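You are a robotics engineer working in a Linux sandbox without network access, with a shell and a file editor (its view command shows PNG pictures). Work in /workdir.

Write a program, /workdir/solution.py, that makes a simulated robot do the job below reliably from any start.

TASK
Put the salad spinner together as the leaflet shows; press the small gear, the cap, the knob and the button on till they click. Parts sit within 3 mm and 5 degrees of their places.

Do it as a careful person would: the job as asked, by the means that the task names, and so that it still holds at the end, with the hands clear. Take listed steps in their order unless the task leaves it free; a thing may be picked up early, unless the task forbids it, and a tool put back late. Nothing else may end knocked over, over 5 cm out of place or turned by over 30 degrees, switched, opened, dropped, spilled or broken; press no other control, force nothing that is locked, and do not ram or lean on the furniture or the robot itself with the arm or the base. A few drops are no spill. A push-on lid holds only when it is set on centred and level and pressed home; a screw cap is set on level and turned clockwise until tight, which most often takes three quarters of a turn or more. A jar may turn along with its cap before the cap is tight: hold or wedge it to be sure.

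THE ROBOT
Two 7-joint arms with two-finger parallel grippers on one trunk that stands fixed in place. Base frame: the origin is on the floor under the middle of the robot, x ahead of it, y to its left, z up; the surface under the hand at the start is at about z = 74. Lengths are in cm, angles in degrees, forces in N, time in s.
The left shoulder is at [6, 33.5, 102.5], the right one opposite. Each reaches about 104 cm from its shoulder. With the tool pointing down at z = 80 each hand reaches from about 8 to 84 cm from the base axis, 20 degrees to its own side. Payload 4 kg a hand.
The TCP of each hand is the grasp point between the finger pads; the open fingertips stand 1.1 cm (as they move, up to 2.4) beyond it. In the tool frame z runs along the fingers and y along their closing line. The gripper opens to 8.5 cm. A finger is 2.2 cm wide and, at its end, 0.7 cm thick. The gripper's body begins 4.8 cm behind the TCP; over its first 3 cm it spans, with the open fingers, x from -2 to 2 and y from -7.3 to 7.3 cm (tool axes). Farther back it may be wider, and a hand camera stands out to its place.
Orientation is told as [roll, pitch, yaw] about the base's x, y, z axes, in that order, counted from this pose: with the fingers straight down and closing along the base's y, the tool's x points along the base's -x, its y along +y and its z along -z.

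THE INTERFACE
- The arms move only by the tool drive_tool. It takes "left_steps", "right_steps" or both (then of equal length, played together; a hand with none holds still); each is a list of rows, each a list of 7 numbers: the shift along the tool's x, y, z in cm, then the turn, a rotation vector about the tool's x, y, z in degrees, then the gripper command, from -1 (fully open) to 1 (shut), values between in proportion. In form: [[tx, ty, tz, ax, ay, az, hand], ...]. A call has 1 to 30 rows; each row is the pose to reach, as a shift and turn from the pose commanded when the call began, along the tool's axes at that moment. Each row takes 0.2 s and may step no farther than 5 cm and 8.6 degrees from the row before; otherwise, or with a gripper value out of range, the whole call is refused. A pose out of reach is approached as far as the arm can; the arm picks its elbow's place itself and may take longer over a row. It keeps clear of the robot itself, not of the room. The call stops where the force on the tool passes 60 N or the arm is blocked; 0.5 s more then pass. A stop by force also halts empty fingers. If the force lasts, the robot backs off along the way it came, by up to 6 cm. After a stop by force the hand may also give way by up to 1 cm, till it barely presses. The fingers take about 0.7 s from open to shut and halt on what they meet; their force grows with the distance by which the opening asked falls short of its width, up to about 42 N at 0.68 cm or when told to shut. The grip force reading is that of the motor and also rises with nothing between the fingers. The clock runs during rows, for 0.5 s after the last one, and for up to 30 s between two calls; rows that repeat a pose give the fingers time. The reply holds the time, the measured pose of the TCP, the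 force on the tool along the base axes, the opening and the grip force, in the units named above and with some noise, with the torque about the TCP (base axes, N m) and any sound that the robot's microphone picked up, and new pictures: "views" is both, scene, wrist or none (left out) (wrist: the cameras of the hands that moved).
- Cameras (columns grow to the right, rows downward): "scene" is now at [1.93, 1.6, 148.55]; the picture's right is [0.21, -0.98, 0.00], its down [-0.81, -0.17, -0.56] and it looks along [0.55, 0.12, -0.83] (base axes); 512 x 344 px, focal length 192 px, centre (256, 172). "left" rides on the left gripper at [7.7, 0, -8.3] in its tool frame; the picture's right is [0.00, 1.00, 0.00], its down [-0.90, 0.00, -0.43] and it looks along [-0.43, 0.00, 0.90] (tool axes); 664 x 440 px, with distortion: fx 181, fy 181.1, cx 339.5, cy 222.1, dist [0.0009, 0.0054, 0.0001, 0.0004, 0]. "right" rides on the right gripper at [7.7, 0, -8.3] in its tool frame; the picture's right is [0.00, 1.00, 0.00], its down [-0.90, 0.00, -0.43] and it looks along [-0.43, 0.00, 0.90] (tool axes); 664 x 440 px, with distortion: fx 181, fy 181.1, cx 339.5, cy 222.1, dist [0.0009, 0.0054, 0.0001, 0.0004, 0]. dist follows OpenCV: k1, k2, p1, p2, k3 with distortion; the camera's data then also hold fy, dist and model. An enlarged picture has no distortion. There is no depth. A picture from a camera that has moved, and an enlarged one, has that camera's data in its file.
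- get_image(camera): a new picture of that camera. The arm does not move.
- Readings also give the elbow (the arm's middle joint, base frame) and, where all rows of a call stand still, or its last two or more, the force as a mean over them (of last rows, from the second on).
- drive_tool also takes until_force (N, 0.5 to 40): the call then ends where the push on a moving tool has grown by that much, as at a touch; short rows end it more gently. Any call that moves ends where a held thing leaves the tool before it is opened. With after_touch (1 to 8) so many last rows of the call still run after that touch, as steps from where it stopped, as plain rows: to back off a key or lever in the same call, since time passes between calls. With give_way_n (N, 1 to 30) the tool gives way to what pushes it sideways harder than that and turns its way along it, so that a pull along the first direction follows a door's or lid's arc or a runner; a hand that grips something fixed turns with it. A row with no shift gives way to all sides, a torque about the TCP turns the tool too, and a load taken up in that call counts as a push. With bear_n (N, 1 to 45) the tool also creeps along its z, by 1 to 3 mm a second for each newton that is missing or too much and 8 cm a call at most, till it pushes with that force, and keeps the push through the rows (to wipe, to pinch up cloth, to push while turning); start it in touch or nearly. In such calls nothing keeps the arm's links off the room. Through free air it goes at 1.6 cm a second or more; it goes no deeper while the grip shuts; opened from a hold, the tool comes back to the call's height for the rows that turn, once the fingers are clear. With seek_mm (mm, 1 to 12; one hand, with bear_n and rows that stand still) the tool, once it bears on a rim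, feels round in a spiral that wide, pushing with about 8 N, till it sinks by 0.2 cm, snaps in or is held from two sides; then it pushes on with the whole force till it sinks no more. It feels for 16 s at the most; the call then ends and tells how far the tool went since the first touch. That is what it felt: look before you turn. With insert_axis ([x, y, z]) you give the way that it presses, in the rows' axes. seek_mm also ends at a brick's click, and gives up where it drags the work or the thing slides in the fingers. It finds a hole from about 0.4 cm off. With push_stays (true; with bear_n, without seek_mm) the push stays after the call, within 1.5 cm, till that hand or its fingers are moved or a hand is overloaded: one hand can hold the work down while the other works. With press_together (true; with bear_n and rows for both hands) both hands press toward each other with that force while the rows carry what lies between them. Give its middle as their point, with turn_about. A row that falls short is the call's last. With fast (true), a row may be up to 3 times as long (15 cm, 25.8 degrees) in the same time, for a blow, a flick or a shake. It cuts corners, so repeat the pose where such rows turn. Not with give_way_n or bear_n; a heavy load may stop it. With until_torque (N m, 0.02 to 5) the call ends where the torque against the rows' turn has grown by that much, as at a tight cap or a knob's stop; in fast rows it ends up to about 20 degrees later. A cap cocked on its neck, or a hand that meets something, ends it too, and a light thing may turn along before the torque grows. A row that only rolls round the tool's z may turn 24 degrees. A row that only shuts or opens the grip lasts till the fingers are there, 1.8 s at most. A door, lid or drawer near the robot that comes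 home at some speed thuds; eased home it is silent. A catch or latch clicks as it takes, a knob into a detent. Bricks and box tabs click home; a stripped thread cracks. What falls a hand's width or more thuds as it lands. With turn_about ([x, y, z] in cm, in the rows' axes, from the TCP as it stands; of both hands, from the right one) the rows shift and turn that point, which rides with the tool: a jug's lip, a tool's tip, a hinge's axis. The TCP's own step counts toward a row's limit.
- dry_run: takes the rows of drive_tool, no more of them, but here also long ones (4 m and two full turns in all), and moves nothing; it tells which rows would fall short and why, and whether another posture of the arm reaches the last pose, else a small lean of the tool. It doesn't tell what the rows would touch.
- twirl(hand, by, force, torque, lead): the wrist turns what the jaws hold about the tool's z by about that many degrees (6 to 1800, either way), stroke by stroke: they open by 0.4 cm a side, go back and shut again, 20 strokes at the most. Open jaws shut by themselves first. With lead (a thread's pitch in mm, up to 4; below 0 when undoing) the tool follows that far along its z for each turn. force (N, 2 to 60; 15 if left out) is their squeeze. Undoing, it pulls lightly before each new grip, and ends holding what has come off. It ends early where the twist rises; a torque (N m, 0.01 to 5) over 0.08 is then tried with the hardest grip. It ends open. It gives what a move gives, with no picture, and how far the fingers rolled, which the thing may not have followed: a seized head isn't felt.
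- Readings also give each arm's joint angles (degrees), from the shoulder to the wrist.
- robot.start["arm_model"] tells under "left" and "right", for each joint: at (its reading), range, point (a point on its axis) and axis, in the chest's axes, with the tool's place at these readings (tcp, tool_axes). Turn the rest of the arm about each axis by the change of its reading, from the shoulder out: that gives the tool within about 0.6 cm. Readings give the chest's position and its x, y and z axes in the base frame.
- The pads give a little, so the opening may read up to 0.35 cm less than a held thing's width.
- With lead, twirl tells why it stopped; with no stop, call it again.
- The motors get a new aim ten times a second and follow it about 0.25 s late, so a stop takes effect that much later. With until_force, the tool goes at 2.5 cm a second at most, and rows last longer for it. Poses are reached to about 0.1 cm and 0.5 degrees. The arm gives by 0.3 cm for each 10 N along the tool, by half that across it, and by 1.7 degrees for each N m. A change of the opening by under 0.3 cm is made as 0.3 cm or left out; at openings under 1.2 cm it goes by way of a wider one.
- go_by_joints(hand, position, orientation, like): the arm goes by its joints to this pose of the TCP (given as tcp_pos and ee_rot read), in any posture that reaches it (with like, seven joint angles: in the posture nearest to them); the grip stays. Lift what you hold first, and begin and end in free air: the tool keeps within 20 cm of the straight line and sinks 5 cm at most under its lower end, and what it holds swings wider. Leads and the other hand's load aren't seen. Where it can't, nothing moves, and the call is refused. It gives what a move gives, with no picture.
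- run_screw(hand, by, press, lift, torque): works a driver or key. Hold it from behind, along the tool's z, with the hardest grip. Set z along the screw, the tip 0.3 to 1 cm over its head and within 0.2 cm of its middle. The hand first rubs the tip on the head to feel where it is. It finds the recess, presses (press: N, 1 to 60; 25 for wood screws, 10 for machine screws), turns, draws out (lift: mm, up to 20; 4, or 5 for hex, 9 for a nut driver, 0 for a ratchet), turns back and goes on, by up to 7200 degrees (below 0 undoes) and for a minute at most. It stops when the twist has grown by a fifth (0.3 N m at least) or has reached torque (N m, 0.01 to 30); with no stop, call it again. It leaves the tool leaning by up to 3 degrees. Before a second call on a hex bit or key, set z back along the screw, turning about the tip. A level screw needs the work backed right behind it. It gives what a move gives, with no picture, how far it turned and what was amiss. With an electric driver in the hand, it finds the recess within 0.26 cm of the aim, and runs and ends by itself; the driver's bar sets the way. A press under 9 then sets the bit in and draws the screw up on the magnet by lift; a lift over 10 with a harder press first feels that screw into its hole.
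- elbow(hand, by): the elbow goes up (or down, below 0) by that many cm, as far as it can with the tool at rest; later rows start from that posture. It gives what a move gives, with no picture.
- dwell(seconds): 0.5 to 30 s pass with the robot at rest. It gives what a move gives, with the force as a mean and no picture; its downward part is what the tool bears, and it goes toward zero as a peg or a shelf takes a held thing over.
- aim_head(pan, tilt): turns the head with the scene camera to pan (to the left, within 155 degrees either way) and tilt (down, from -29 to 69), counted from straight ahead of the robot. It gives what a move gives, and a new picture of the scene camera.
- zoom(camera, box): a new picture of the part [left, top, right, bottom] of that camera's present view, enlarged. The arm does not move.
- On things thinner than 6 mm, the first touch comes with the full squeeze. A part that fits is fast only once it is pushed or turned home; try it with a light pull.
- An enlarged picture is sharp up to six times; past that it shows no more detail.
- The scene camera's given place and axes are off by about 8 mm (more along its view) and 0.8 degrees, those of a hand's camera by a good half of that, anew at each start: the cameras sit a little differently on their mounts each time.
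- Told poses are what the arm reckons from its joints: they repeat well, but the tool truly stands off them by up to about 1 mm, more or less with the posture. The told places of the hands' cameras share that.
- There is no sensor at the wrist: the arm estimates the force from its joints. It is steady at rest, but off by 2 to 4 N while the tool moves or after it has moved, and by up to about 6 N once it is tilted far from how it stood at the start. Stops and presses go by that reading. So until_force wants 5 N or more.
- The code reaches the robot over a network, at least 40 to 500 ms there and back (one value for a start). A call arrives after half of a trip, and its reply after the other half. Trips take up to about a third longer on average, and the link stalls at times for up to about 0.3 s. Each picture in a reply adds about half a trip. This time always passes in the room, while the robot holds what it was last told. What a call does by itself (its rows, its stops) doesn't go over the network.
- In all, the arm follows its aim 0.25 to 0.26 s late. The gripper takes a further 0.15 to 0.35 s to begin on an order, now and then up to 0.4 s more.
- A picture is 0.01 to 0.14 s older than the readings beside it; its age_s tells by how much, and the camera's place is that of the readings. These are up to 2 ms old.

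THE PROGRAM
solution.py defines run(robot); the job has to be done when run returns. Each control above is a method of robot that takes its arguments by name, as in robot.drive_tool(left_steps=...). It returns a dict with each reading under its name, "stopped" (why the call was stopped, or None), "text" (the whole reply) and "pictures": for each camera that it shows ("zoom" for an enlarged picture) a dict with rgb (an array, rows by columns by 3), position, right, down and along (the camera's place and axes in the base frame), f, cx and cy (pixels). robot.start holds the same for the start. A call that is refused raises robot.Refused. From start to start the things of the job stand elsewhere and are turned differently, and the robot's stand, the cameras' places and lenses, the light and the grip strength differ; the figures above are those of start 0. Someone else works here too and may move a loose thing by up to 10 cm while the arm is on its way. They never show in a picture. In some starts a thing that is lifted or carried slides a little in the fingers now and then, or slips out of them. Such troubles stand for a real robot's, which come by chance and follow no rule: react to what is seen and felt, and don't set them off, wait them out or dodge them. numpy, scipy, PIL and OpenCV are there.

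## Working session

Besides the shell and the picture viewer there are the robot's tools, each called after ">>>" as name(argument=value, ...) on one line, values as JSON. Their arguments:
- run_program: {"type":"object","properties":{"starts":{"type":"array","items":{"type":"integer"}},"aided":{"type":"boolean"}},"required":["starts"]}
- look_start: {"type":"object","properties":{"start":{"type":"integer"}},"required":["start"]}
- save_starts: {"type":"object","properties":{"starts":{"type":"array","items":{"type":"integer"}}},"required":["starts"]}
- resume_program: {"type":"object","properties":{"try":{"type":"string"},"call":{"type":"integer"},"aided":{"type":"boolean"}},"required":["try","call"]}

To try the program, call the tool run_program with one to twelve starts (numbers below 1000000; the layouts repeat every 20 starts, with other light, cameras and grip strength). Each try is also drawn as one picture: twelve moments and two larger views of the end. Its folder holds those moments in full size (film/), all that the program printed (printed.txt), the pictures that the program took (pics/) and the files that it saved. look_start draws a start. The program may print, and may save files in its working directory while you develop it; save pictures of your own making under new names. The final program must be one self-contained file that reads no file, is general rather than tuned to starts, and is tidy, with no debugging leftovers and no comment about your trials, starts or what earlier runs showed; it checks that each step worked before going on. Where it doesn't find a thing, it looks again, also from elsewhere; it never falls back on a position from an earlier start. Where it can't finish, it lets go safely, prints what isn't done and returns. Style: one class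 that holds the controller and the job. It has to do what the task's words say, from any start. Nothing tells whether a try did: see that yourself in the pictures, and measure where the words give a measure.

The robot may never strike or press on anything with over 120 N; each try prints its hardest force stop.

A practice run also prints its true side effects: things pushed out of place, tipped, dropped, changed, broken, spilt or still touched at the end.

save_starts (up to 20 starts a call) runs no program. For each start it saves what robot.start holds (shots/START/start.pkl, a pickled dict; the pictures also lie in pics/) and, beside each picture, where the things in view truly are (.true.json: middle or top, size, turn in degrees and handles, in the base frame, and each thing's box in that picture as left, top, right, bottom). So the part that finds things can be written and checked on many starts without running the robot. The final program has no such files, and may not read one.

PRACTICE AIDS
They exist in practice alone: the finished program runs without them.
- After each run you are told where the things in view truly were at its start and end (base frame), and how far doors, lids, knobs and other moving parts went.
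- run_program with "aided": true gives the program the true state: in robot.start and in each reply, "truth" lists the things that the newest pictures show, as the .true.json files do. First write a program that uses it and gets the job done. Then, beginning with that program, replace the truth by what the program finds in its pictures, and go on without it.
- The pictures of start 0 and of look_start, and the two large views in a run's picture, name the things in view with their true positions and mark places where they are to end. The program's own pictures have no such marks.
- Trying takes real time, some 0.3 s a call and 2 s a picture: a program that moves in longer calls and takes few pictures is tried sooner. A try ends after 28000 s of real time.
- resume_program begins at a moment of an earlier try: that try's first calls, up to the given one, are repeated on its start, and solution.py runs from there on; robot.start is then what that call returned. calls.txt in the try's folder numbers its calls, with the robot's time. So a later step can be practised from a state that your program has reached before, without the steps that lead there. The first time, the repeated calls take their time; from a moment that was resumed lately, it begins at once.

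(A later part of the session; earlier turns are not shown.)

View /workdir/pics/m.png

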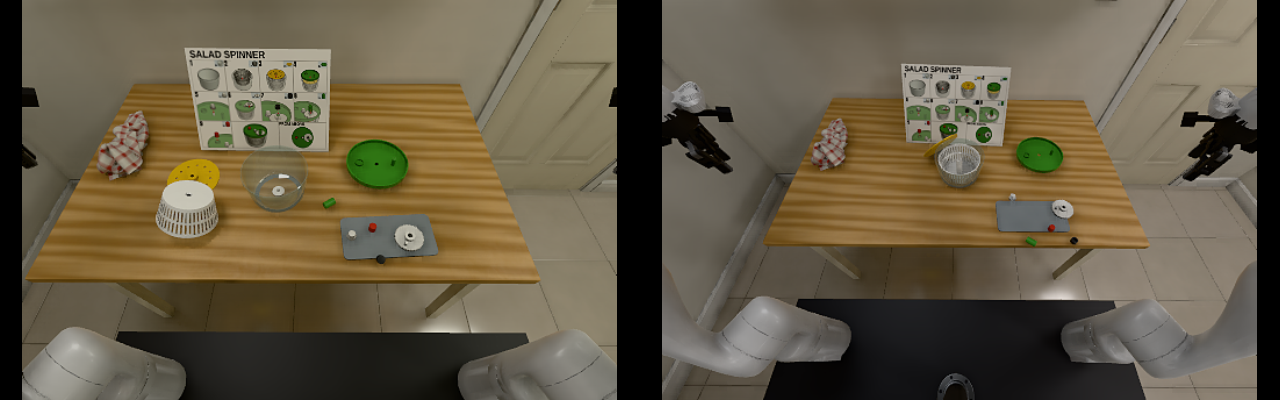

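```bash
cd /workdir; wc -l src/*.py; cat dev/build.sh; cat src/p_job.py
```

```text
   39 src/a_head.py
  113 src/b_shapes.py
  245 src/c_geom.py
  258 src/d_fit.py
  287 src/e_find.py
  205 src/m_motion.py
  292 src/n_seeing.py
  411 src/p_job.py
    4 src/z_run.py
 1854 total
#!/bin/bash
# build.sh [extra dev files] -> solution.py
cd /workdir; cat src/[a-y]_*.py > solution.py
if [ $# -eq 0 ]; then cat src/z_*.py >> solution.py; else for f in "$@"; do echo >> solution.py; cat dev/$f >> solution.py; done; fi
python3 -m py_compile solution.py

    # --------------------------------------------------------------------------------- planning
    def seat(self, name):
        """The upright frame of the part once it is in its place."""
        step = STEPS[name]
        base = self.where[step.base]
        entry = place(base, np.add(step.seat, step.depth * UP))
        return upright(*entry - step.depth * UP, azimuth(base.R[:, 0]) + CRANK_ANGLE)

    def is_seated(self, name):
        """Whether the part's recorded frame is that of its place, pressed home or not."""
        frame, seat = self.where[name], self.seat(name)
        offset, angle = frame.p - seat.p, angle_apart(frame, seat) if name == CRANK else tilt_of(frame)
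        return np.hypot(*offset[:2]) < 0.4 and abs(offset[2]) < 0.35 and angle < 5

    def free_spots(self, name):
        """Points of the bare table, well apart, where the part can be set down."""
        part, bowl = self.where[name].p, self.where["bowl"].p
        away = (part - bowl) * [1, 1, 0]
        aim = bowl + unit(away + [0, 8 * SIDE[self.hand], 0]) * max(np.linalg.norm(away) - 8, 21)
        plan = plan_view([self.scan(aim)], self.wood[self.hand])
        bare = cv2.morphologyEx(np.uint8(plan.maps["wood"] > 0.5), cv2.MORPH_CLOSE, np.ones((3, 3)))
        room = cv2.distanceTransform(bare * self.table, cv2.DIST_L2, 5) / MAP_SCALE - PARTS[name].radius
        room, points = (room * self.work_area)[::8, ::8], plan.points[::8, ::8] - UP
        span, way, spinner = (np.linalg.norm(points[..., :2] - point[:2], axis=2)
                              for point in (SHOULDER[self.hand], part, bowl))
        cost = 0.1 * way + 0.3 * np.abs(span - 52) - np.minimum(room, 8) - np.minimum(spinner, 21)
        spots = []
        for point in points[room > 3][np.argsort(cost[room > 3])]:
            if len(spots) < 8 and all(np.linalg.norm(point - spot) > 6 for spot in spots):
                spots.append(point)
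        return spots

    def picks(self, name, leans, play, gap):
        """Grasps of the part as it lies that keep this gap to other things, best first.

        leans gives a cost for each roll and pitch of the tool against the part's axis.
        """
        frame, band, obstacles = self.where[name], BANDS[name], self.obstacles(name)
        others = self.others(name)
        beside = obstacles[np.linalg.norm(obstacles - place(frame, [band.x, 0, band.low]), axis=1) < 5]
        floor = max(lowest_point(name, frame) + 0.16, self.floor.get(name, 0))
        spins = np.arange(0, 360, 15) + (azimuth(frame.R[2]) if tilt_of(frame) > 3 else 0)
        chance, options = np.random.default_rng(self.attempt), []
        for (roll, pitch), sign, spin in itertools.product(leans, (1, -1), spins):
            R = tool_frame([0, 0, 0, sign * roll, sign * pitch, spin]).R
            slant = angle_between(frame.R @ R[:, 2], -UP)
            skew = abs(angle_between(frame.R @ R[:, 1], UP) - 90)
            if slant > 50 or skew > (32 if pitch < 40 else 6) or sign < 0 == roll == pitch:
                continue
            best = None
            for grasp in end_grasps(name, R, play) if roll else side_grasps(name, sign * pitch, spin, play):
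                if best is None or grasp.hold > best.hold + 0.04:
                    tool = compose(frame, grasp.tool)
                    heights = place(tool, hand_corners(grasp.opening))[..., 2]
                    if (heights[:2].min() > floor and heights[4:].min() > floor + 1
                            and hand_gap(tool, grasp.opening, beside) > gap
                            and hand_gap(tool, grasp.width, beside) > 0.02):
                        best = grasp
            if best:
                tool = compose(frame, best.tool)
                view = self.view_from(moved(tool, -3 * tool.R[:, 2]))
                before_camera = inverse(best.tool).p[0] * bool(band.x)
                cost = (leans[roll, pitch] + (slant + skew) / 30 - 2 * min(best.hold, 1.1)
                        + abs(twist_of(self.hand, tool) - 130) / 250 + 0.2 * max(before_camera, -2)
                        - is_small(name) * in_sight(view, place(frame, SURFACES[name][::40]), others).mean()
                        + 0.5 * min(self.mishaps[name, self.hand], 3) * chance.random())
                options.append((cost, best))
        own = SURFACES[name][SURFACES[name][:, 2] > band.low]
        for _, grasp in sorted(options, key=lambda option: option[0]):
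            tool, opening = compose(frame, grasp.tool), grasp.opening
            path = [moved(tool, -back * tool.R[:, 2]) for back in (0, 1.5, 3)] + [moved(tool, 3 * UP)]
            bumped = any(np.linalg.norm(tool.p - bump.p) < 0.6 and angle_apart(tool, bump) < 20
                         for bump in self.bumps)
            if (not bumped and hand_gap(grasp.tool, opening, own) > 0.4 * play
                    and self.can_reach(path, obstacles, opening, gap)):
                yield grasp

    def puts(self, name, grasp, spots):
        """Frames in which the part so grasped can be let go: on its seat, or else at the spots.

        At a spot it is stood on its base if the grasp allows, or else laid down so that the next
        grasp can do that.
        """
        obstacles, opening = self.obstacles(name), grasp.width + 1.2
        laid = abs(grasp.pitch) >= 90
        slant = grasp.pitch - np.copysign(90, grasp.pitch) if laid else np.clip(grasp.pitch, -65, 65)
        keyed = name == CRANK and not spots
        twists = [0] if keyed else [90, 120, 60, 150, 180, 40, 210] + [25, 235] * (not spots)
        places = spots or [self.seat(name).p]
        for i, j in sorted(np.ndindex(len(places), len(twists)), key=sum):
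            outward = azimuth(places[i][:2] - SHOULDER[self.hand])
            R = tool_frame([0, 0, 0, 0, slant, outward + SIDE[self.hand] * twists[j]]).R
            goal = self.seat(name) if keyed else Frame(R @ grasp.tool.R.T, places[i])
            if spots:
                goal = moved(goal, (places[i] - middle_of(name, goal)) * [1, 1, 0]
                             + (TABLE - lowest_point(name, goal)) * UP)
                next_twist = SIDE[self.hand] * (azimuth(-goal.R[:, 2]) - outward) % 360
                if part_gap(name, goal, obstacles) < 3 or laid and not 40 < next_twist < 240:
                    continue
            tool = compose(goal, grasp.tool)
            heights = place(tool, hand_corners(opening))[..., 2]
            if (reaches(self.hand, tool) and reaches(self.hand, moved(tool, 5 * UP))
                    and heights[:2].min() > TABLE + 0.1 and heights[6:].min() > TABLE + 0.35
                    and hand_gap(tool, opening, obstacles) > (1.5 if spots else 0.05)):
                yield goal

    def choose(self, name):
        """A grasp of the part, the frame to bring it to and whether that is its seat; or None."""
        direct = {(0, 0): 0, (0, 12): 0.8, (0, 24): 1.6}
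        standing = {(0, 0): 0, (0, 25): 0.2, (0, 45): 0.3, (0, 55): 0.3, (0, 65): 0.4, (0, 75): 0.9,
                    (0, 85): 1.2}
        lying = {(0, 90): 0, (0, 115): 0, (0, 135): 0, (0, 145): 0, (0, 155): 0}
        if is_small(name):
            lying[90, 0] = 0.5
        roomy, tight = ((0.6, 0.8), (0.6, 0.3)), ((0.4, 0.2), (0.35, 0.02))
        free_spots = functools.cache(self.free_spots)
        for clearances, leans in itertools.product((roomy, tight), (direct, standing, lying)):
            spots = [] if leans is direct else free_spots(name)
            if leans is not direct and not spots:
                continue
            plans = ((grasp, goal) for play, gap in clearances
                     for grasp in self.picks(name, leans, play, gap)
                     for goal in itertools.islice(self.puts(name, grasp, spots), 2))
            for grasp, goal in itertools.islice(plans, 20):
                if self.can_follow([compose(frame, grasp.tool) for frame in (self.where[name], goal)]):
                    return grasp, goal, leans is direct
        return None

    def strokes(self, name):
        """Strokes of the shut fingers that push the part into the open, best first."""
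        frame, obstacles = self.where[name], self.obstacles(name)
        middle, floor = middle_of(name, frame), lowest_point(name, frame)
        near = obstacles[np.linalg.norm(obstacles - middle, axis=1) < 22]
        walls, options = near[near[:, 2] > floor + 0.3], []

        def room_at(point):
            return np.linalg.norm((walls - point)[:, :2], axis=1).min(initial=7)

        if PARTS[name].radius > 5 or room_at(middle) > PARTS[name].radius + 3:
            return
        for bearing in range(0, 360, 15):
            shift = STROKE * heading(bearing)
            if (sample(np.float32(self.table), [on_map(middle + 2 * shift)])[0] > 0.5
                    and all(part_gap(name, moved(frame, k * shift), walls) > 0 for k in (0.3, 0.6, 1))):
                options += [(abs(roll) / 60 - room_at(middle + shift), bearing, roll, spin)
                            for roll in (0, 20, -20, 35, -35, 48, -48) for spin in (0, 180)]
        for _, bearing, roll, spin in sorted(options):
            way, R = heading(bearing), tool_frame([0, 0, 0, roll, 0, bearing + spin]).R
            behind = ((place(frame, SURFACES[name]) - middle) @ way).min() - PAD_HALF_WIDTH - 0.6
            start = Frame(R, middle + behind * way)
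            height = place(start, hand_corners(0)[:2])[..., 2].min() - floor - 0.3
            start = moved(start, -height / R[2, 2] * R[:, 2])
            end = moved(start, (STROKE + 0.6) * way)
            path = [moved(start, -3 * R[:, 2]), start, moved(start, STROKE / 2 * way), end]
            if (place(start, hand_corners(0))[..., 2].min() > floor + 0.2 and self.can_reach(path, walls)
                    and self.can_follow([start, end])):
                yield start, end

    def can_reach(self, tools, obstacles, opening=0, gap=0.2):
        return all(reaches(self.hand, t) and hand_gap(t, opening, obstacles) > gap for t in tools)

    # --------------------------------------------------------------------------------- handling
    def pick(self, name, grasp):
        """Take the part and lift it."""
        frame = self.where[name]
        tool = compose(frame, grasp.tool)
        self.set_opening(grasp.opening)
        self.travel(moved(tool, -3 * tool.R[:, 2]), within=0.1)
        fit = self.fit_here(name, frame)
        if fit.expected > 25 and (fit.support < 0.35 or np.linalg.norm(fit.frame.p - frame.p) > 0.6):
            raise RuntimeError(f"the {name} is no longer where it was")
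        self.go(pose_of(self.hand, moved(tool, -1.5 * tool.R[:, 2])), within=0.06, step=0.5, until_force=10)
        if self.feel(pose_of(self.hand, tool), 8) > 0.25:
            tips = place(self.tool(), hand_corners(self.opening()))[:2, :, 2].min()
            if tips < TABLE + BOARD_THICKNESS + 0.3 and name not in self.floor:
                self.floor[name] = TABLE + BOARD_THICKNESS + 0.16
            else:
                self.bumps.append(tool)
            self.move(pose_of(self.hand, moved(tool, -3 * tool.R[:, 2])), step=1.0)
            raise RuntimeError(f"the fingers met something beside the {name}")
        self.set_opening(0)
        if not -0.5 < self.opening() - grasp.width < 0.3:
            self.let_go()
            raise RuntimeError(f"the fingers did not close on the {name} as they should")
        self.held = SimpleNamespace(name=name, frame=compose(inverse(self.tool()), frame), taken=frame,
                                    width=self.opening())
        self.floor.pop(name, None)
        self.go(self.pose() + [*self.way_out(name), 3, 0, 0, 0], step=0.75)

    def free(self, name):
        """Push a part that no grasp can take away from what hems it in."""
        start, end = next(self.strokes(name), (None, None))
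        self.mishaps[self.step, self.hand] += 2 if start is None else 0.5
        if start is None:
            raise RuntimeError(f"there is no way to take the {name}")
        back = -3 * start.R[:, 2]
        self.set_opening(0)
        self.travel(moved(start, back), within=0.1)
        if self.feel(pose_of(self.hand, start), 8) < 0.25:
            self.feel(pose_of(self.hand, end), 8)
            self.where[name] = moved(self.where[name], self.tool().p - start.p)
            self.measured.discard(name)
        self.go(pose_of(self.hand, moved(self.tool(), back)), step=1.0)
        self.set_opening(FULL_OPENING)

    def way_out(self, name):
        """The level shift that takes a part on the table out from under the spinner's rim."""
        frame = self.where[name]
        away = (middle_of(name, frame) - self.where["bowl"].p)[:2]
        lack = PARTS["lid"].radius + PARTS[name].radius + 0.8 - np.linalg.norm(away)
        beside = lowest_point(name, frame) < TABLE + 1.5 and np.linalg.norm(away) > 7
        return unit(away) * max(lack, 0) if beside else np.zeros(2)

    def has_slipped(self):
        return bool(self.held) and self.opening() < self.held.width - 0.6

    def check_load(self):
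        if self.has_slipped():
            raise RuntimeError(f"the {self.held.name} slipped out")

    def check_grip(self):
        """Measure how the part sits in the fingers now; tell whether that could be seen."""
        self.check_load()
        name, tool = self.held.name, self.tool()
        self.where[name] = compose(tool, self.held.frame)
        pinch = Frame(tool.R, place(tool, [0, 0, tip_depth(self.opening()) - 0.5]))
        slid = [compose(moved(pinch, -slide * UP), compose(Frame(turn([0, swing, 0]), 0 * UP),
                                                           compose(inverse(pinch), self.where[name])))
                for slide in (0, 0.7, 1.4, 2.1) for swing in np.radians([0, 7, -7, 14, -14])]
        fit = self.fit_here(name, self.where[name], slid)
        if fit.support > 0.42:
            self.where[name], self.held.frame = fit.frame, compose(inverse(tool), fit.frame)
        return fit.support > 0.42

    def tool_for(self, goal):
        """The tool frame that brings the held part to the goal; only the crank's spin matters."""
        R = goal.R if self.held.name == CRANK else self.tool().R @ self.held.frame.R
        return compose(Frame(turn_onto(R[:, 2], goal.R[:, 2]) @ R, goal.p), inverse(self.held.frame))

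    def let_go(self):
        """Open the fingers a little and draw them back."""
        self.set_opening(self.opening() + 1.4)
        if self.held:
            self.where[self.held.name], self.held = compose(self.tool(), self.held.frame), None
        tool = self.tool()
        self.move(pose_of(self.hand, moved(tool, -3 * tool.R[:, 2])), step=0.75)

    def put_down(self, goal):
        """Set the held part on the table."""
        name = self.held.name
        self.travel(compose(moved(goal, 3 * UP), inverse(self.held.frame)))
        self.check_grip()
        self.go(pose_of(self.hand, self.tool_for(moved(goal, 2.5 * UP))), step=0.5, until_force=10)
        if self.feel(pose_of(self.hand, self.tool_for(moved(goal, -0.9 * UP))), 6) < 0.2:
            raise RuntimeError(f"nothing bears the {name} there")
        self.move(self.pose() + [0, 0, 0.1, 0, 0, 0])
        self.let_go()
        self.measured.add(name)

    def set_on(self, goal):
        """Bring the held part to its seat, feel it down all the way and let it go."""
        name = self.held.name
        step, seat = STEPS[name], self.seat(name)
        self.travel(compose(Frame(goal.R, seat.p + (step.depth + 2.5) * UP), inverse(self.held.frame)))
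        across = self.tool().R[:, 1]
        ways = np.cross(across, UP), across
        for nudge in [0 * UP, 0 * UP, *(0.18 * k * way for k in (1, -1) for way in ways)]:
            if not self.check_grip():
                raise RuntimeError(f"the {name} does not sit well in the fingers")
            self.check_spinner()
            aim = moved(seat, nudge)
            self.go(pose_of(self.hand, self.tool_for(moved(aim, (step.depth + 0.6) * UP))),
                    within=0.05, step=0.5, until_force=10)
            down = pose_of(self.hand, self.tool_for(moved(aim, -0.5 * UP)))
            left = self.feel(down, 7)
            if left > 0.9:
                left = self.feel(down, 13)
            if 0.2 < left < 0.9:
                self.let_go()
                return
            self.go(pose_of(self.hand, self.tool_for(moved(aim, (step.depth + 1.5) * UP))), step=0.5)
            if left <= 0.2:
                self.measured.discard(self.top_part())
                break
        raise RuntimeError(f"the {name} did not go down onto its seat")

    def press(self, name):
        """Press the seated part with the shut fingertips until it clicks."""
        top = place(self.where[name], [0, 0, PARTS[name].height])
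        self.use_nearest(top)
        self.set_opening(0)
        outward = azimuth(top[:2] - SHOULDER[self.hand])
        for pitch, twist in ((0, 90), (12, 180), (24, 180), (-12, 180)):
            R = tool_frame([0, 0, 0, 0, pitch, outward + SIDE[self.hand] * twist]).R
            tool = Frame(R, top - R @ [-np.sign(pitch) * PAD_HALF_WIDTH, 0, tip_depth(0)])
            if reaches(self.hand, moved(tool, 3 * UP)):
                break
        self.travel(moved(tool, 2.5 * UP), within=0.1)
        if self.feel(pose_of(self.hand, moved(tool, -0.8 * UP)), 6) < 0.2:
            raise RuntimeError(f"the {name} was not under the fingers")
        way, travelled, lowest = -UP @ R, 0.0, self.pose()[2] - 0.8
        while (name not in self.clicked and self.upward_force() < PRESS_LIMIT - 2
               and self.pose()[2] > lowest and travelled < 5.5):
            length = min(0.3, 0.025 * (PRESS_LIMIT - self.upward_force()))
            self.push(way * length)
            travelled += length
        self.push(way * 0.1)
        self.push(-way * (travelled + 0.5))
        self.go(pose_of(self.hand, moved(tool, 2.5 * UP)), step=1.0)
        if name not in self.clicked:
            raise RuntimeError(f"the {name} did not click")

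    def push(self, shift):
        self.drive([[*map(float, share * shift), 0.0, 0.0, 0.0, self.grip[self.hand]]
                    for share in (0.33, 0.67, 1, 1)])

    def recover(self):
        """Set down what the hand still holds and draw the hand back."""
        for action in (self.put_back, self.give_up_load, self.rest):
            try:
                action()
            except Exception as trouble:
                print("While freeing the hand:", trouble)

    def put_back(self):
        if self.held and not self.has_slipped():
            self.put_down(self.held.taken)

    def give_up_load(self):
        """Open the fingers after a load is lost, and expect the part on what is below."""
        if self.held:
            name = self.held.name
            self.let_go()
            point, deck = self.where[name].p, self.deck()
            on_top = np.linalg.norm((point - deck)[:2]) < PARTS[self.top_part()].radius
            self.where[name] = upright(*point[:2], deck[2] if on_top else TABLE)
            self.measured.discard(name)

    # -------------------------------------------------------------------------------------- job
    def prepare(self):
        """Find the parts, calibrate both hand cameras and measure the bowl."""
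        self.survey()
        for hand, name in (("right", "lid"), ("left", "cover")):
            if hand not in self.calibrated:
                self.use(hand)
                self.search(name, self.calibrate, any_hand=False)
                self.calibrated.add(hand)
        self.locate("bowl")
        self.work_area = hull_area(on_map([frame.p for frame in self.where.values()]))
        self.built = ["bowl"]

    def bring(self, name):
        """Take the part to its seat, or at least into a lie from which that can be done."""
        if self.top_part() not in self.measured:
            self.locate(self.top_part())
        self.use_nearest(*(self.where[part].p for part in (name, "bowl") if part in self.where))
        self.locate(name)
        if self.use_nearest(self.where[name].p, self.where["bowl"].p):
            self.locate(name)
        if not self.is_seated(name):
            for other, frame in self.standing(name, *self.measured).items():
                if np.linalg.norm(frame.p - self.where[name].p) < PARTS[other].radius + 8:
                    self.measure(other)
            plan = self.choose(name)
            if plan is None:
                self.free(name)
                return
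            grasp, goal, to_seat = plan
            if not to_seat:
                self.pick(name, grasp)
                self.put_down(goal)
                self.rest()
                return
            self.measure_base(name, goal.R @ grasp.tool.R)
            self.pick(name, grasp)
            self.set_on(goal)
            self.set_opening(FULL_OPENING)
            if not self.measure(name) or not self.is_seated(name):
                raise RuntimeError(f"the {name} is not on its seat")
        self.built.append(name)

    def missing(self):
        """The parts that are not yet on, or not yet pressed home, in the leaflet's order."""
        return [name for name, step in STEPS.items()
                if name not in self.built or step.clicks and name not in self.clicked]

    def run(self):
        for self.hand in SIDE:
            self.rest()
        tries = Counter()
        while self.missing():
            self.step = self.missing()[0] if self.built else None
            self.attempt = tries[self.step]
            tries[self.step] += 1
            if self.attempt == MOST_ATTEMPTS or sum(self.mishaps[self.step, h] for h in SIDE) > MOST_MISHAPS:
                break
            try:
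                if not self.built:
                    self.prepare()
                elif self.step not in self.built:
                    self.bring(self.step)
                else:
                    self.press(self.step)
            except Exception as trouble:
                print("Trying again:", trouble)
                self.mishaps[self.step, self.hand] += 0.3 if self.has_slipped() else 1
                self.recover()
        self.recover()
        missing = ", ".join(self.missing())
        print("Not done: " + missing if missing else "The salad spinner is assembled.")
```

```bash
cd /workdir; cat src/a_head.py src/b_shapes.py src/c_geom.py
```

```text
"""Assemble the salad spinner: basket, cover, lid, two gears, cap, knob and button.

Every part is modelled as a few solids of revolution.  A part is first found by its colour or its
rings, then measured by fitting the model's edges to enlarged pictures of the hand cameras.
Lengths are in cm, forces in N.  A tool pose is [x, y, z, roll, pitch, yaw] with angles in degrees.
"""
import functools
import itertools
from collections import Counter, namedtuple
from types import SimpleNamespace

import cv2
import numpy as np
from scipy.spatial.transform import Rotation

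Frame = namedtuple("Frame", "R p")
Grasp = namedtuple("Grasp", "tool pitch width opening hold")

# ---------------------------------------------------------------------------------------- robot
TABLE = 74.0
BOARD_THICKNESS = 0.7
UP = np.array([0.0, 0.0, 1.0])
TOOL_DOWN = np.diag([-1.0, 1.0, -1.0])
SHOULDER = {"left": np.array([6.0, 33.5]), "right": np.array([6.0, -33.5])}
SIDE = {"left": 1.0, "right": -1.0}
SHOULDER_HEIGHT = 102.5
UPPER_ARM, FOREARM, WRIST_TO_TCP = 42.0, 31.4, 31.0
WRIST_RANGE = (26.5, 71.3)
REST_POSE = {hand: np.array([43, 59 * side, 104, 0, 0, 125 * side]) for hand, side in SIDE.items()}
REST_JOINTS = [-60, 25, -39, 82, 15, 79, 76]
FULL_OPENING = 8.5
PAD_HALF_WIDTH = 1.1
PAD_LENGTH = 3.8
MAX_ZOOM = 6.0
ON_TABLE = {"rise": 1e-3, "tilt": 0.01}
MAP_BORDER = 110
MAP_SCALE = 4
MAP_GRID = np.dstack(np.meshgrid(np.arange(10, 110, 1 / MAP_SCALE), np.arange(-70, 75, 1 / MAP_SCALE)))

# ---------------------------------------------------------------------------------------- parts
BLANK, ROUND, SHARP = range(3)


def lathe(*profile, at=0.0, clear=False):
    """A solid of revolution about the vertical through (at, 0).

    The profile lists (radius, height) with the material on its left.  A ROUND corner shows only
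    as an outline, a BLANK one gives no usable edge.  A clear solid hides nothing.
    """
    kinds = np.array([(*corner, SHARP)[2] if corner[0] else BLANK for corner in profile])
    return SimpleNamespace(corners=np.array([corner[:2] for corner in profile], float), kinds=kinds,
                           at=np.array([at, 0.0, 0.0]), clear=clear)


POST_X, SOCKET_X, PIN_X = 5.0, -5.5, 2.65
SHAPES = {
    "bowl": [
        lathe((1.8, 0.4, BLANK), (1.8, 0.9), (0.45, 0.9), (0.45, 1.98), (0.15, 2.28), (0, 2.28)),
        lathe((5.8, 0), (6.8, 0, BLANK), (6.8, 0.45), (9.2, 10.6), (8.9, 10.6), clear=True)],
    "basket": [
        lathe((0, 0), (6.0, 0), (7.78, 8.0), (7.46, 8.0), (5.8, 0.6, BLANK), (1.1, 0.6, BLANK),
              (1.1, 7.56), (0.5, 7.56), (0.5, 11.2), (0.3, 11.4), (0, 11.4))],
    "cover": [
        lathe((0.57, 0, BLANK), (7.9, 0, BLANK), (7.9, 0.25), (1.5, 0.25), (1.5, 1.4), (0.57, 1.4),
              (0.57, 0, BLANK))],
    "lid": [
        lathe((0.6, 0.8, BLANK), (8.8, 0.8, BLANK), (9.6, 0.8), (9.6, 2.3), (9.25, 2.3),
              (9.25, 1.1), (0.6, 1.1), (0.6, 0.8, BLANK)),
        lathe((0.6, 1.1), (0.6, 3.75), (0.45, 3.9), (0, 3.9), at=POST_X),
        lathe((1.4, 1.1), (1.4, 1.8), (1.04, 1.8), (1.04, 1.1), (0, 1.1), at=SOCKET_X)],
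    "large gear": [
        lathe((0.65, 0, BLANK), (3.8, 0, BLANK), (3.8, 0.8, BLANK), (1.35, 0.8), (1.35, 1.8),
              (0.65, 1.8), (0.65, 0, BLANK)),
        lathe((0.4, 0.8), (0.4, 2.15), (0.25, 2.3), (0, 2.3), at=PIN_X)],
    "small gear": [
        lathe((0, 1.3), (0.565, 1.3, BLANK), (0.565, 0), (1.15, 0, BLANK), (1.15, 0.8, BLANK),
              (0.95, 0.8), (0.95, 1.94, ROUND), (0.89, 2.04), (0, 2.1))],
    "cap": [
        lathe((0, 1.0), (0.645, 1.0, BLANK), (0.645, 0.1), (0.745, 0), (1.1, 0),
              (1.1, 1.3, ROUND), (1.04, 1.44), (0, 1.5))],
    "knob": [
        lathe((0, 1.5), (0.445, 1.5, BLANK), (0.445, 0.1), (0.545, 0), (1.05, 0),
              (1.05, 3.18, ROUND), (0.985, 3.34), (0, 3.4))],
    "button": [
        lathe((0, 0), (0.9, 0), (1.0, 0.1), (1.0, 1.95, ROUND), (0.93, 2.11, ROUND),
              (0.84, 2.18, ROUND), (0, 2.2))],
}

# A part shows as a patch of its colour with this radius at this height.
Part = namedtuple("Part", "colour patch patch_height radius height")
PARTS = {
    "bowl": Part("white", 1.5, 0.9, 9.2, 10.6),
    "basket": Part("grey", 8.3, 4.8, 7.8, 11.4),
    "cover": Part("yellow", 7.0, 0.3, 7.9, 1.4),
    "lid": Part("green", 8.5, 1.7, 9.6, 3.9),
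    "small gear": Part("white", 1.0, 1.9, 1.3, 2.1),
    "large gear": Part("white", 3.3, 1.5, 3.9, 2.3),
    "cap": Part("black", 1.1, 1.2, 1.1, 1.5),
    "knob": Part("green", 1.3, 1.4, 1.05, 3.4),
    "button": Part("red", 1.1, 1.4, 1.0, 2.2),
}

SURVEY_ORDER = ("lid", "cover", "basket", "bowl", "knob", "button", "cap", "large gear", "small gear")

# The upright cylinder of each part that the pads take; the fingertips stay above its low end.
Band = namedtuple("Band", "x radius low high")
BANDS = {
    "basket": Band(0, 0.5, 8.4, 11.2),
    "cover": Band(0, 1.5, 0.42, 1.4),
    "lid": Band(POST_X, 0.6, 1.35, 3.75),
    "small gear": Band(0, 0.95, 0.95, 1.95),
    "large gear": Band(0, 1.35, 0.95, 1.8),
    "cap": Band(0, 1.1, 0.25, 1.35),
    "knob": Band(0, 1.05, 0.8, 3.2),
    "button": Band(0, 1.0, 0.88, 2.0),
}
TEETH = {"small gear": Band(0, 1.28, 0.0, 0.8)}

# The leaflet's steps: the part below, the seat on it and how deep the two go into each other.
Step = namedtuple("Step", "base seat depth clicks")
STEPS = {
    "basket": Step("bowl", (0, 0, 1.0), 1.3, False),
    "cover": Step("basket", (0, 0, 8.05), 3.35, False),
    "lid": Step("cover", (0, 0, 0.75), 1.8, False),
    "small gear": Step("basket", (0, 0, 9.92), 1.48, True),
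    "large gear": Step("lid", (POST_X, 0, 1.1), 2.8, False),
    "cap": Step("large gear", (0, 0, 1.8), 1.0, True),
    "knob": Step("large gear", (PIN_X, 0, 0.8), 1.5, True),
    "button": Step("lid", (SOCKET_X, 0, 1.1), 0.7, True),
}
CRANK, CRANK_ANGLE = "large gear", -60.0
PRESS_LIMIT = 52.0
STROKE = 6.0
MOST_ATTEMPTS = 24
MOST_MISHAPS = 14
MOST_PLACES = 12


def surface_points(shape, spacing):
    points = []
    for solid in shape:
        for a, b in zip(solid.corners[:-1], solid.corners[1:]):
            for radius, height in np.linspace(a, b, int(np.linalg.norm(b - a) / spacing) + 2):
                angle = np.linspace(0, 2 * np.pi, int(2 * np.pi * radius / spacing) + 2)[1:]
                points.append(solid.at + np.column_stack(
                    [radius * np.cos(angle), radius * np.sin(angle), np.full(len(angle), height)]))
    return np.vstack(points)


SURFACES = {name: surface_points(SHAPES[name], 0.6 if part.radius > 5 else 0.25)
            for name, part in PARTS.items()}

# ------------------------------------------------------------------------------------- geometry
def unit(v):
    return np.asarray(v, float) / np.linalg.norm(v)


def wrap(angle):
    return (angle + 180.0) % 360.0 - 180.0


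def heading(degrees):
    return np.array([np.cos(np.radians(degrees)), np.sin(np.radians(degrees)), 0.0])


def directions(count):
    """So many directions, spread evenly from straight up to straight down."""
    heights = 1 - (2 * np.arange(count) + 1) / count
    return [heading(137.508 * k) * np.sqrt(1 - z * z) + z * UP for k, z in enumerate(heights)]


def azimuth(v):
    return np.degrees(np.arctan2(v[1], v[0]))


def angle_between(a, b):
    return np.degrees(np.arccos(np.clip(np.dot(unit(a), unit(b)), -1.0, 1.0)))


def angle_apart(a, b):
    """The angle by which one frame is turned against another."""
    return np.degrees(Rotation.from_matrix(a.R.T @ b.R).magnitude())


def turn(rotvec):
    return cv2.Rodrigues(np.asarray(rotvec, float))[0]


def turn_z(degrees):
    return turn(UP * np.radians(degrees))


def turn_onto(a, b):
    """The smallest rotation that takes direction a to direction b."""
    axis = np.cross(a, b)
    if np.linalg.norm(axis) < 1e-9:
        axis = np.cross(a, [0.6, 0.8, 0.0])
    return turn(unit(axis) * np.radians(angle_between(a, b)))


def upright(x, y, z, yaw=0.0):
    return Frame(turn_z(yaw), np.array([x, y, z], float))


def compose(a, b):
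    return Frame(a.R @ b.R, a.p + a.R @ b.p)


def inverse(a):
    return Frame(a.R.T, -a.R.T @ a.p)


def place(frame, points):
    return np.asarray(points, float) @ frame.R.T + frame.p


def local(frame, points):
    return (np.asarray(points, float) - frame.p) @ frame.R


def tilt_of(frame):
    return angle_between(frame.R[:, 2], UP)


def moved(frame, shift):
    return Frame(frame.R, frame.p + shift)


def middle_of(name, frame):
    return place(frame, [0, 0, PARTS[name].height / 2])


def frame_about(name, middle, axis):
    return Frame(turn_onto(UP, axis), middle - unit(axis) * PARTS[name].height / 2)


def end_for_end(name, frame):
    """The frame of the part turned over about the middle of its main body."""
    heights = SHAPES[name][0].corners[:, 1]
    pivot, axis = (heights.min() + heights.max()) / 2, frame.R[:, 2]
    return Frame(turn_onto(UP, -axis), frame.p + 2 * pivot * axis)


def deck_of(name, frame):
    """The middle of the level on which things come to rest on a large part."""
    return place(frame, [0, 0, next(step.seat[2] for step in STEPS.values() if step.base == name)])


def lowest_point(name, frame):
    return place(frame, SURFACES[name])[:, 2].min()


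def is_small(name):
    return PARTS[name].radius < 2


def size_of(name):
    """The scale on which a part is searched for: 1 for the small parts."""
    return max(PARTS[name].radius / 2.2, 1)


def tool_frame(pose):
    R = Rotation.from_euler("xyz", pose[3:], degrees=True).as_matrix() @ TOOL_DOWN
    return Frame(R, np.array(pose[:3], float))


def tip_depth(opening):
    """How far the fingertips stand beyond the TCP."""
    return np.sqrt(5.71 ** 2 - (opening / 2 - 0.5) ** 2) - 3.21


def hand_boxes(opening):
    """The hand as boxes [low corner, high corner] in the tool frame; the pads come first."""
    y, z = opening / 2, tip_depth(opening)
    layers = [(PAD_HALF_WIDTH, y, y + 0.72, z - PAD_LENGTH, z),
              (1.0, y, y + 1.35, z - 4.3, z - 0.6),
              (1.5, y, y + 3.3, z - 6.5, z - 4.2),
              (1.9, y, min(y + 5.5, 7.5), -9.5, z - 6.5)]
    boxes = []
    for half, inner, outer, back, front in layers:
        boxes += [[(-half, inner, back), (half, outer, front)],
                  [(-half, -outer, back), (half, -inner, front)]]
    boxes += [[(-2.0, -4.2, -10.0), (2.0, 4.2, -4.8)],
              [(-5.3, -2.6, -16.0), (5.3, 2.6, -8.2)],
              [(-4.5, -4.5, -16.0), (4.5, 4.5, -8.2)],
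              [(6.2, -1.4, -11.6), (9.8, 1.4, -8.2)],
              [(3.0, -4.8, -17.5), (8.0, 4.8, -13.7)],
              [(-4.7, -4.7, -35.0), (4.7, 4.7, -16.0)]]
    return np.array(boxes, float)


def hand_corners(opening):
    """The corners of the hand's boxes, eight to a box."""
    boxes = hand_boxes(opening)
    return np.stack([boxes[:, [i, j, k], [0, 1, 2]] for i, j, k in np.ndindex(2, 2, 2)], axis=1)


def hand_gap(tool, opening, points, enough=4.0):
    """The distance from the hand to the nearest of the points."""
    boxes, q = hand_boxes(opening), local(tool, points)
    q = q[np.all((q > boxes.min(axis=(0, 1)) - enough) & (q < boxes.max(axis=(0, 1)) + enough), axis=1)]
    outside = np.maximum(np.maximum(boxes[:, 0] - q[:, None], q[:, None] - boxes[:, 1]), 0)
    return float(np.sqrt((outside ** 2).sum(axis=2).min(initial=enough ** 2)))


def part_gap(name, frame, points):
    """The distance from the cylinder round a part to the nearest of the points."""
    x, y, z = local(frame, points).T
    radial = np.maximum(np.hypot(x, y) - PARTS[name].radius, 0)
    axial = np.maximum(np.maximum(-z, z - PARTS[name].height), 0)
    return float(np.hypot(radial, axial).min())


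def wrist_of(hand, tool):
    """The wrist's place as seen from the shoulder."""
    return tool.p - WRIST_TO_TCP * tool.R[:, 2] - [*SHOULDER[hand], SHOULDER_HEIGHT]


def twist_of(hand, tool):
    """How far the tool is turned outward from the wrist's stop, where the camera faces the shoulder."""
    yaw = azimuth(tool.R[:, 1]) - 90
    return 150 + wrap(SIDE[hand] * (yaw - azimuth(wrist_of(hand, tool))) - 150)


def reaches(hand, tool):
    """Whether the arm can hold the tool there with its elbow up, clear of the other arm."""
    wrist = wrist_of(hand, tool)
    span, along = np.linalg.norm(wrist), unit(wrist)
    column = place(tool, [(0, 0, 0), (0, 0, -WRIST_TO_TCP)])[:, :2] - SHOULDER[hand] * [1, -1]
    if (not WRIST_RANGE[0] < span < WRIST_RANGE[1] or np.hypot(*wrist[:2]) < 24
            or np.linalg.norm(column, axis=1).min() < 19):
        return False
    share = (UPPER_ARM ** 2 - FOREARM ** 2 + span ** 2) / (2 * span)
    elbow = share * along + np.sqrt(UPPER_ARM ** 2 - share ** 2) * unit(UP - along[2] * along)
    return angle_between(wrist - elbow, tool.R[:, 2]) < 106 and 20 < twist_of(hand, tool) < 290


def pose_of(hand, tool):
    """The tool frame as a pose, with its yaw in the turn that the wrist can reach there."""
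    roll, pitch, yaw = Rotation.from_matrix(tool.R @ TOOL_DOWN).as_euler("xyz", degrees=True)
    about = azimuth(wrist_of(hand, tool)) + SIDE[hand] * twist_of(hand, tool)
    return np.array([*tool.p, roll, pitch, about + wrap(yaw - about)])


def raised(hand, pose, height):
    """The pose at another height, drawn toward the shoulder if the arm is too short for it."""
    pose = np.array([*pose[:2], height, *pose[3:]])
    wrist = wrist_of(hand, tool_frame(pose))
    longest = np.sqrt(max(WRIST_RANGE[1] ** 2 - wrist[2] ** 2, 0))
    pose[:2] -= unit(wrist[:2]) * max(np.linalg.norm(wrist[:2]) - longest, 0)
    return pose


def between(poses, step, degrees):
    """Poses along the straight lines through the given ones, without the first."""
    path = []
    for a, b in zip(poses[:-1], poses[1:]):
        count = max(np.linalg.norm((b - a)[:3]) / step, np.abs((b - a)[3:]).sum() / degrees)
        path += list(np.linspace(a, b, int(count) + 2)[1:])
    return path


def end_grasps(name, R, play):
    """Grasps of a lying part by its two ends, deepest first, with the tool's axes R in its frame."""
    length = PARTS[name].height
    for overshoot, offset in itertools.product((0.6, 0.45, 0.3, 0.1), (0, 0.35, -0.35, 0.7, -0.7)):
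        point = UP * length / 2 + R @ [offset, 0, overshoot - tip_depth(length)]
        yield Grasp(Frame(R, point), 90, length, length + 2 * play, 0.5 + overshoot - abs(offset) / 3)


def side_grasps(name, pitch, spin, play):
    """Grasps of the part, deepest first: the tool in its frame, and the length of each pad's hold.

    The fingers lean from the part's axis by pitch, close across the heading spin and come with
    some play on each side.  Beyond a pitch of 90 degrees they come from the part's base, and stay
    clear of the table when it is laid down.
    """
    band = TEETH.get(name, BANDS[name]) if abs(pitch) > 90 else BANDS[name]
    R = tool_frame([0, 0, 0, 0, pitch, spin]).R
    rise, run = PAD_HALF_WIDTH * np.abs([np.sin(np.radians(pitch)), np.cos(np.radians(pitch))])
    outward = np.sign(pitch) * -heading(spin)
    free_end = band.low if name in TEETH else 0.15
    if abs(pitch) < 40:
        heights, beyond = np.arange(band.low + rise, band.high, 0.15), [0.0]
    elif abs(pitch) <= 90:
        heights, beyond = np.arange(free_end, band.high, 0.15) + rise, np.arange(0.7, 0, -0.15)
    else:
        heights = np.arange(PARTS[name].height - 0.2, 0, -0.15) - rise
        beyond = min(0.7, band.radius - 0.25 - run) - np.array([0, 0.15, 0.3])
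    axis = np.array([(band.x, 0, z) for z in np.arange(min(band.low, free_end), band.high, 0.05)])
    for height, overshoot in itertools.product(heights, beyond):
        tips = Frame(R, np.array([band.x, 0, height]) + overshoot * outward)
        x, _, z = local(tips, axis).T
        hold = 0.05 * np.count_nonzero((np.abs(x) < PAD_HALF_WIDTH - 0.1) & (z < -0.05))
        if hold > 0.45:
            tool = moved(tips, -R[:, 2] * tip_depth(2 * band.radius))
            yield Grasp(tool, pitch, 2 * band.radius, 2 * (band.radius + play), min(hold, 1.5))
```

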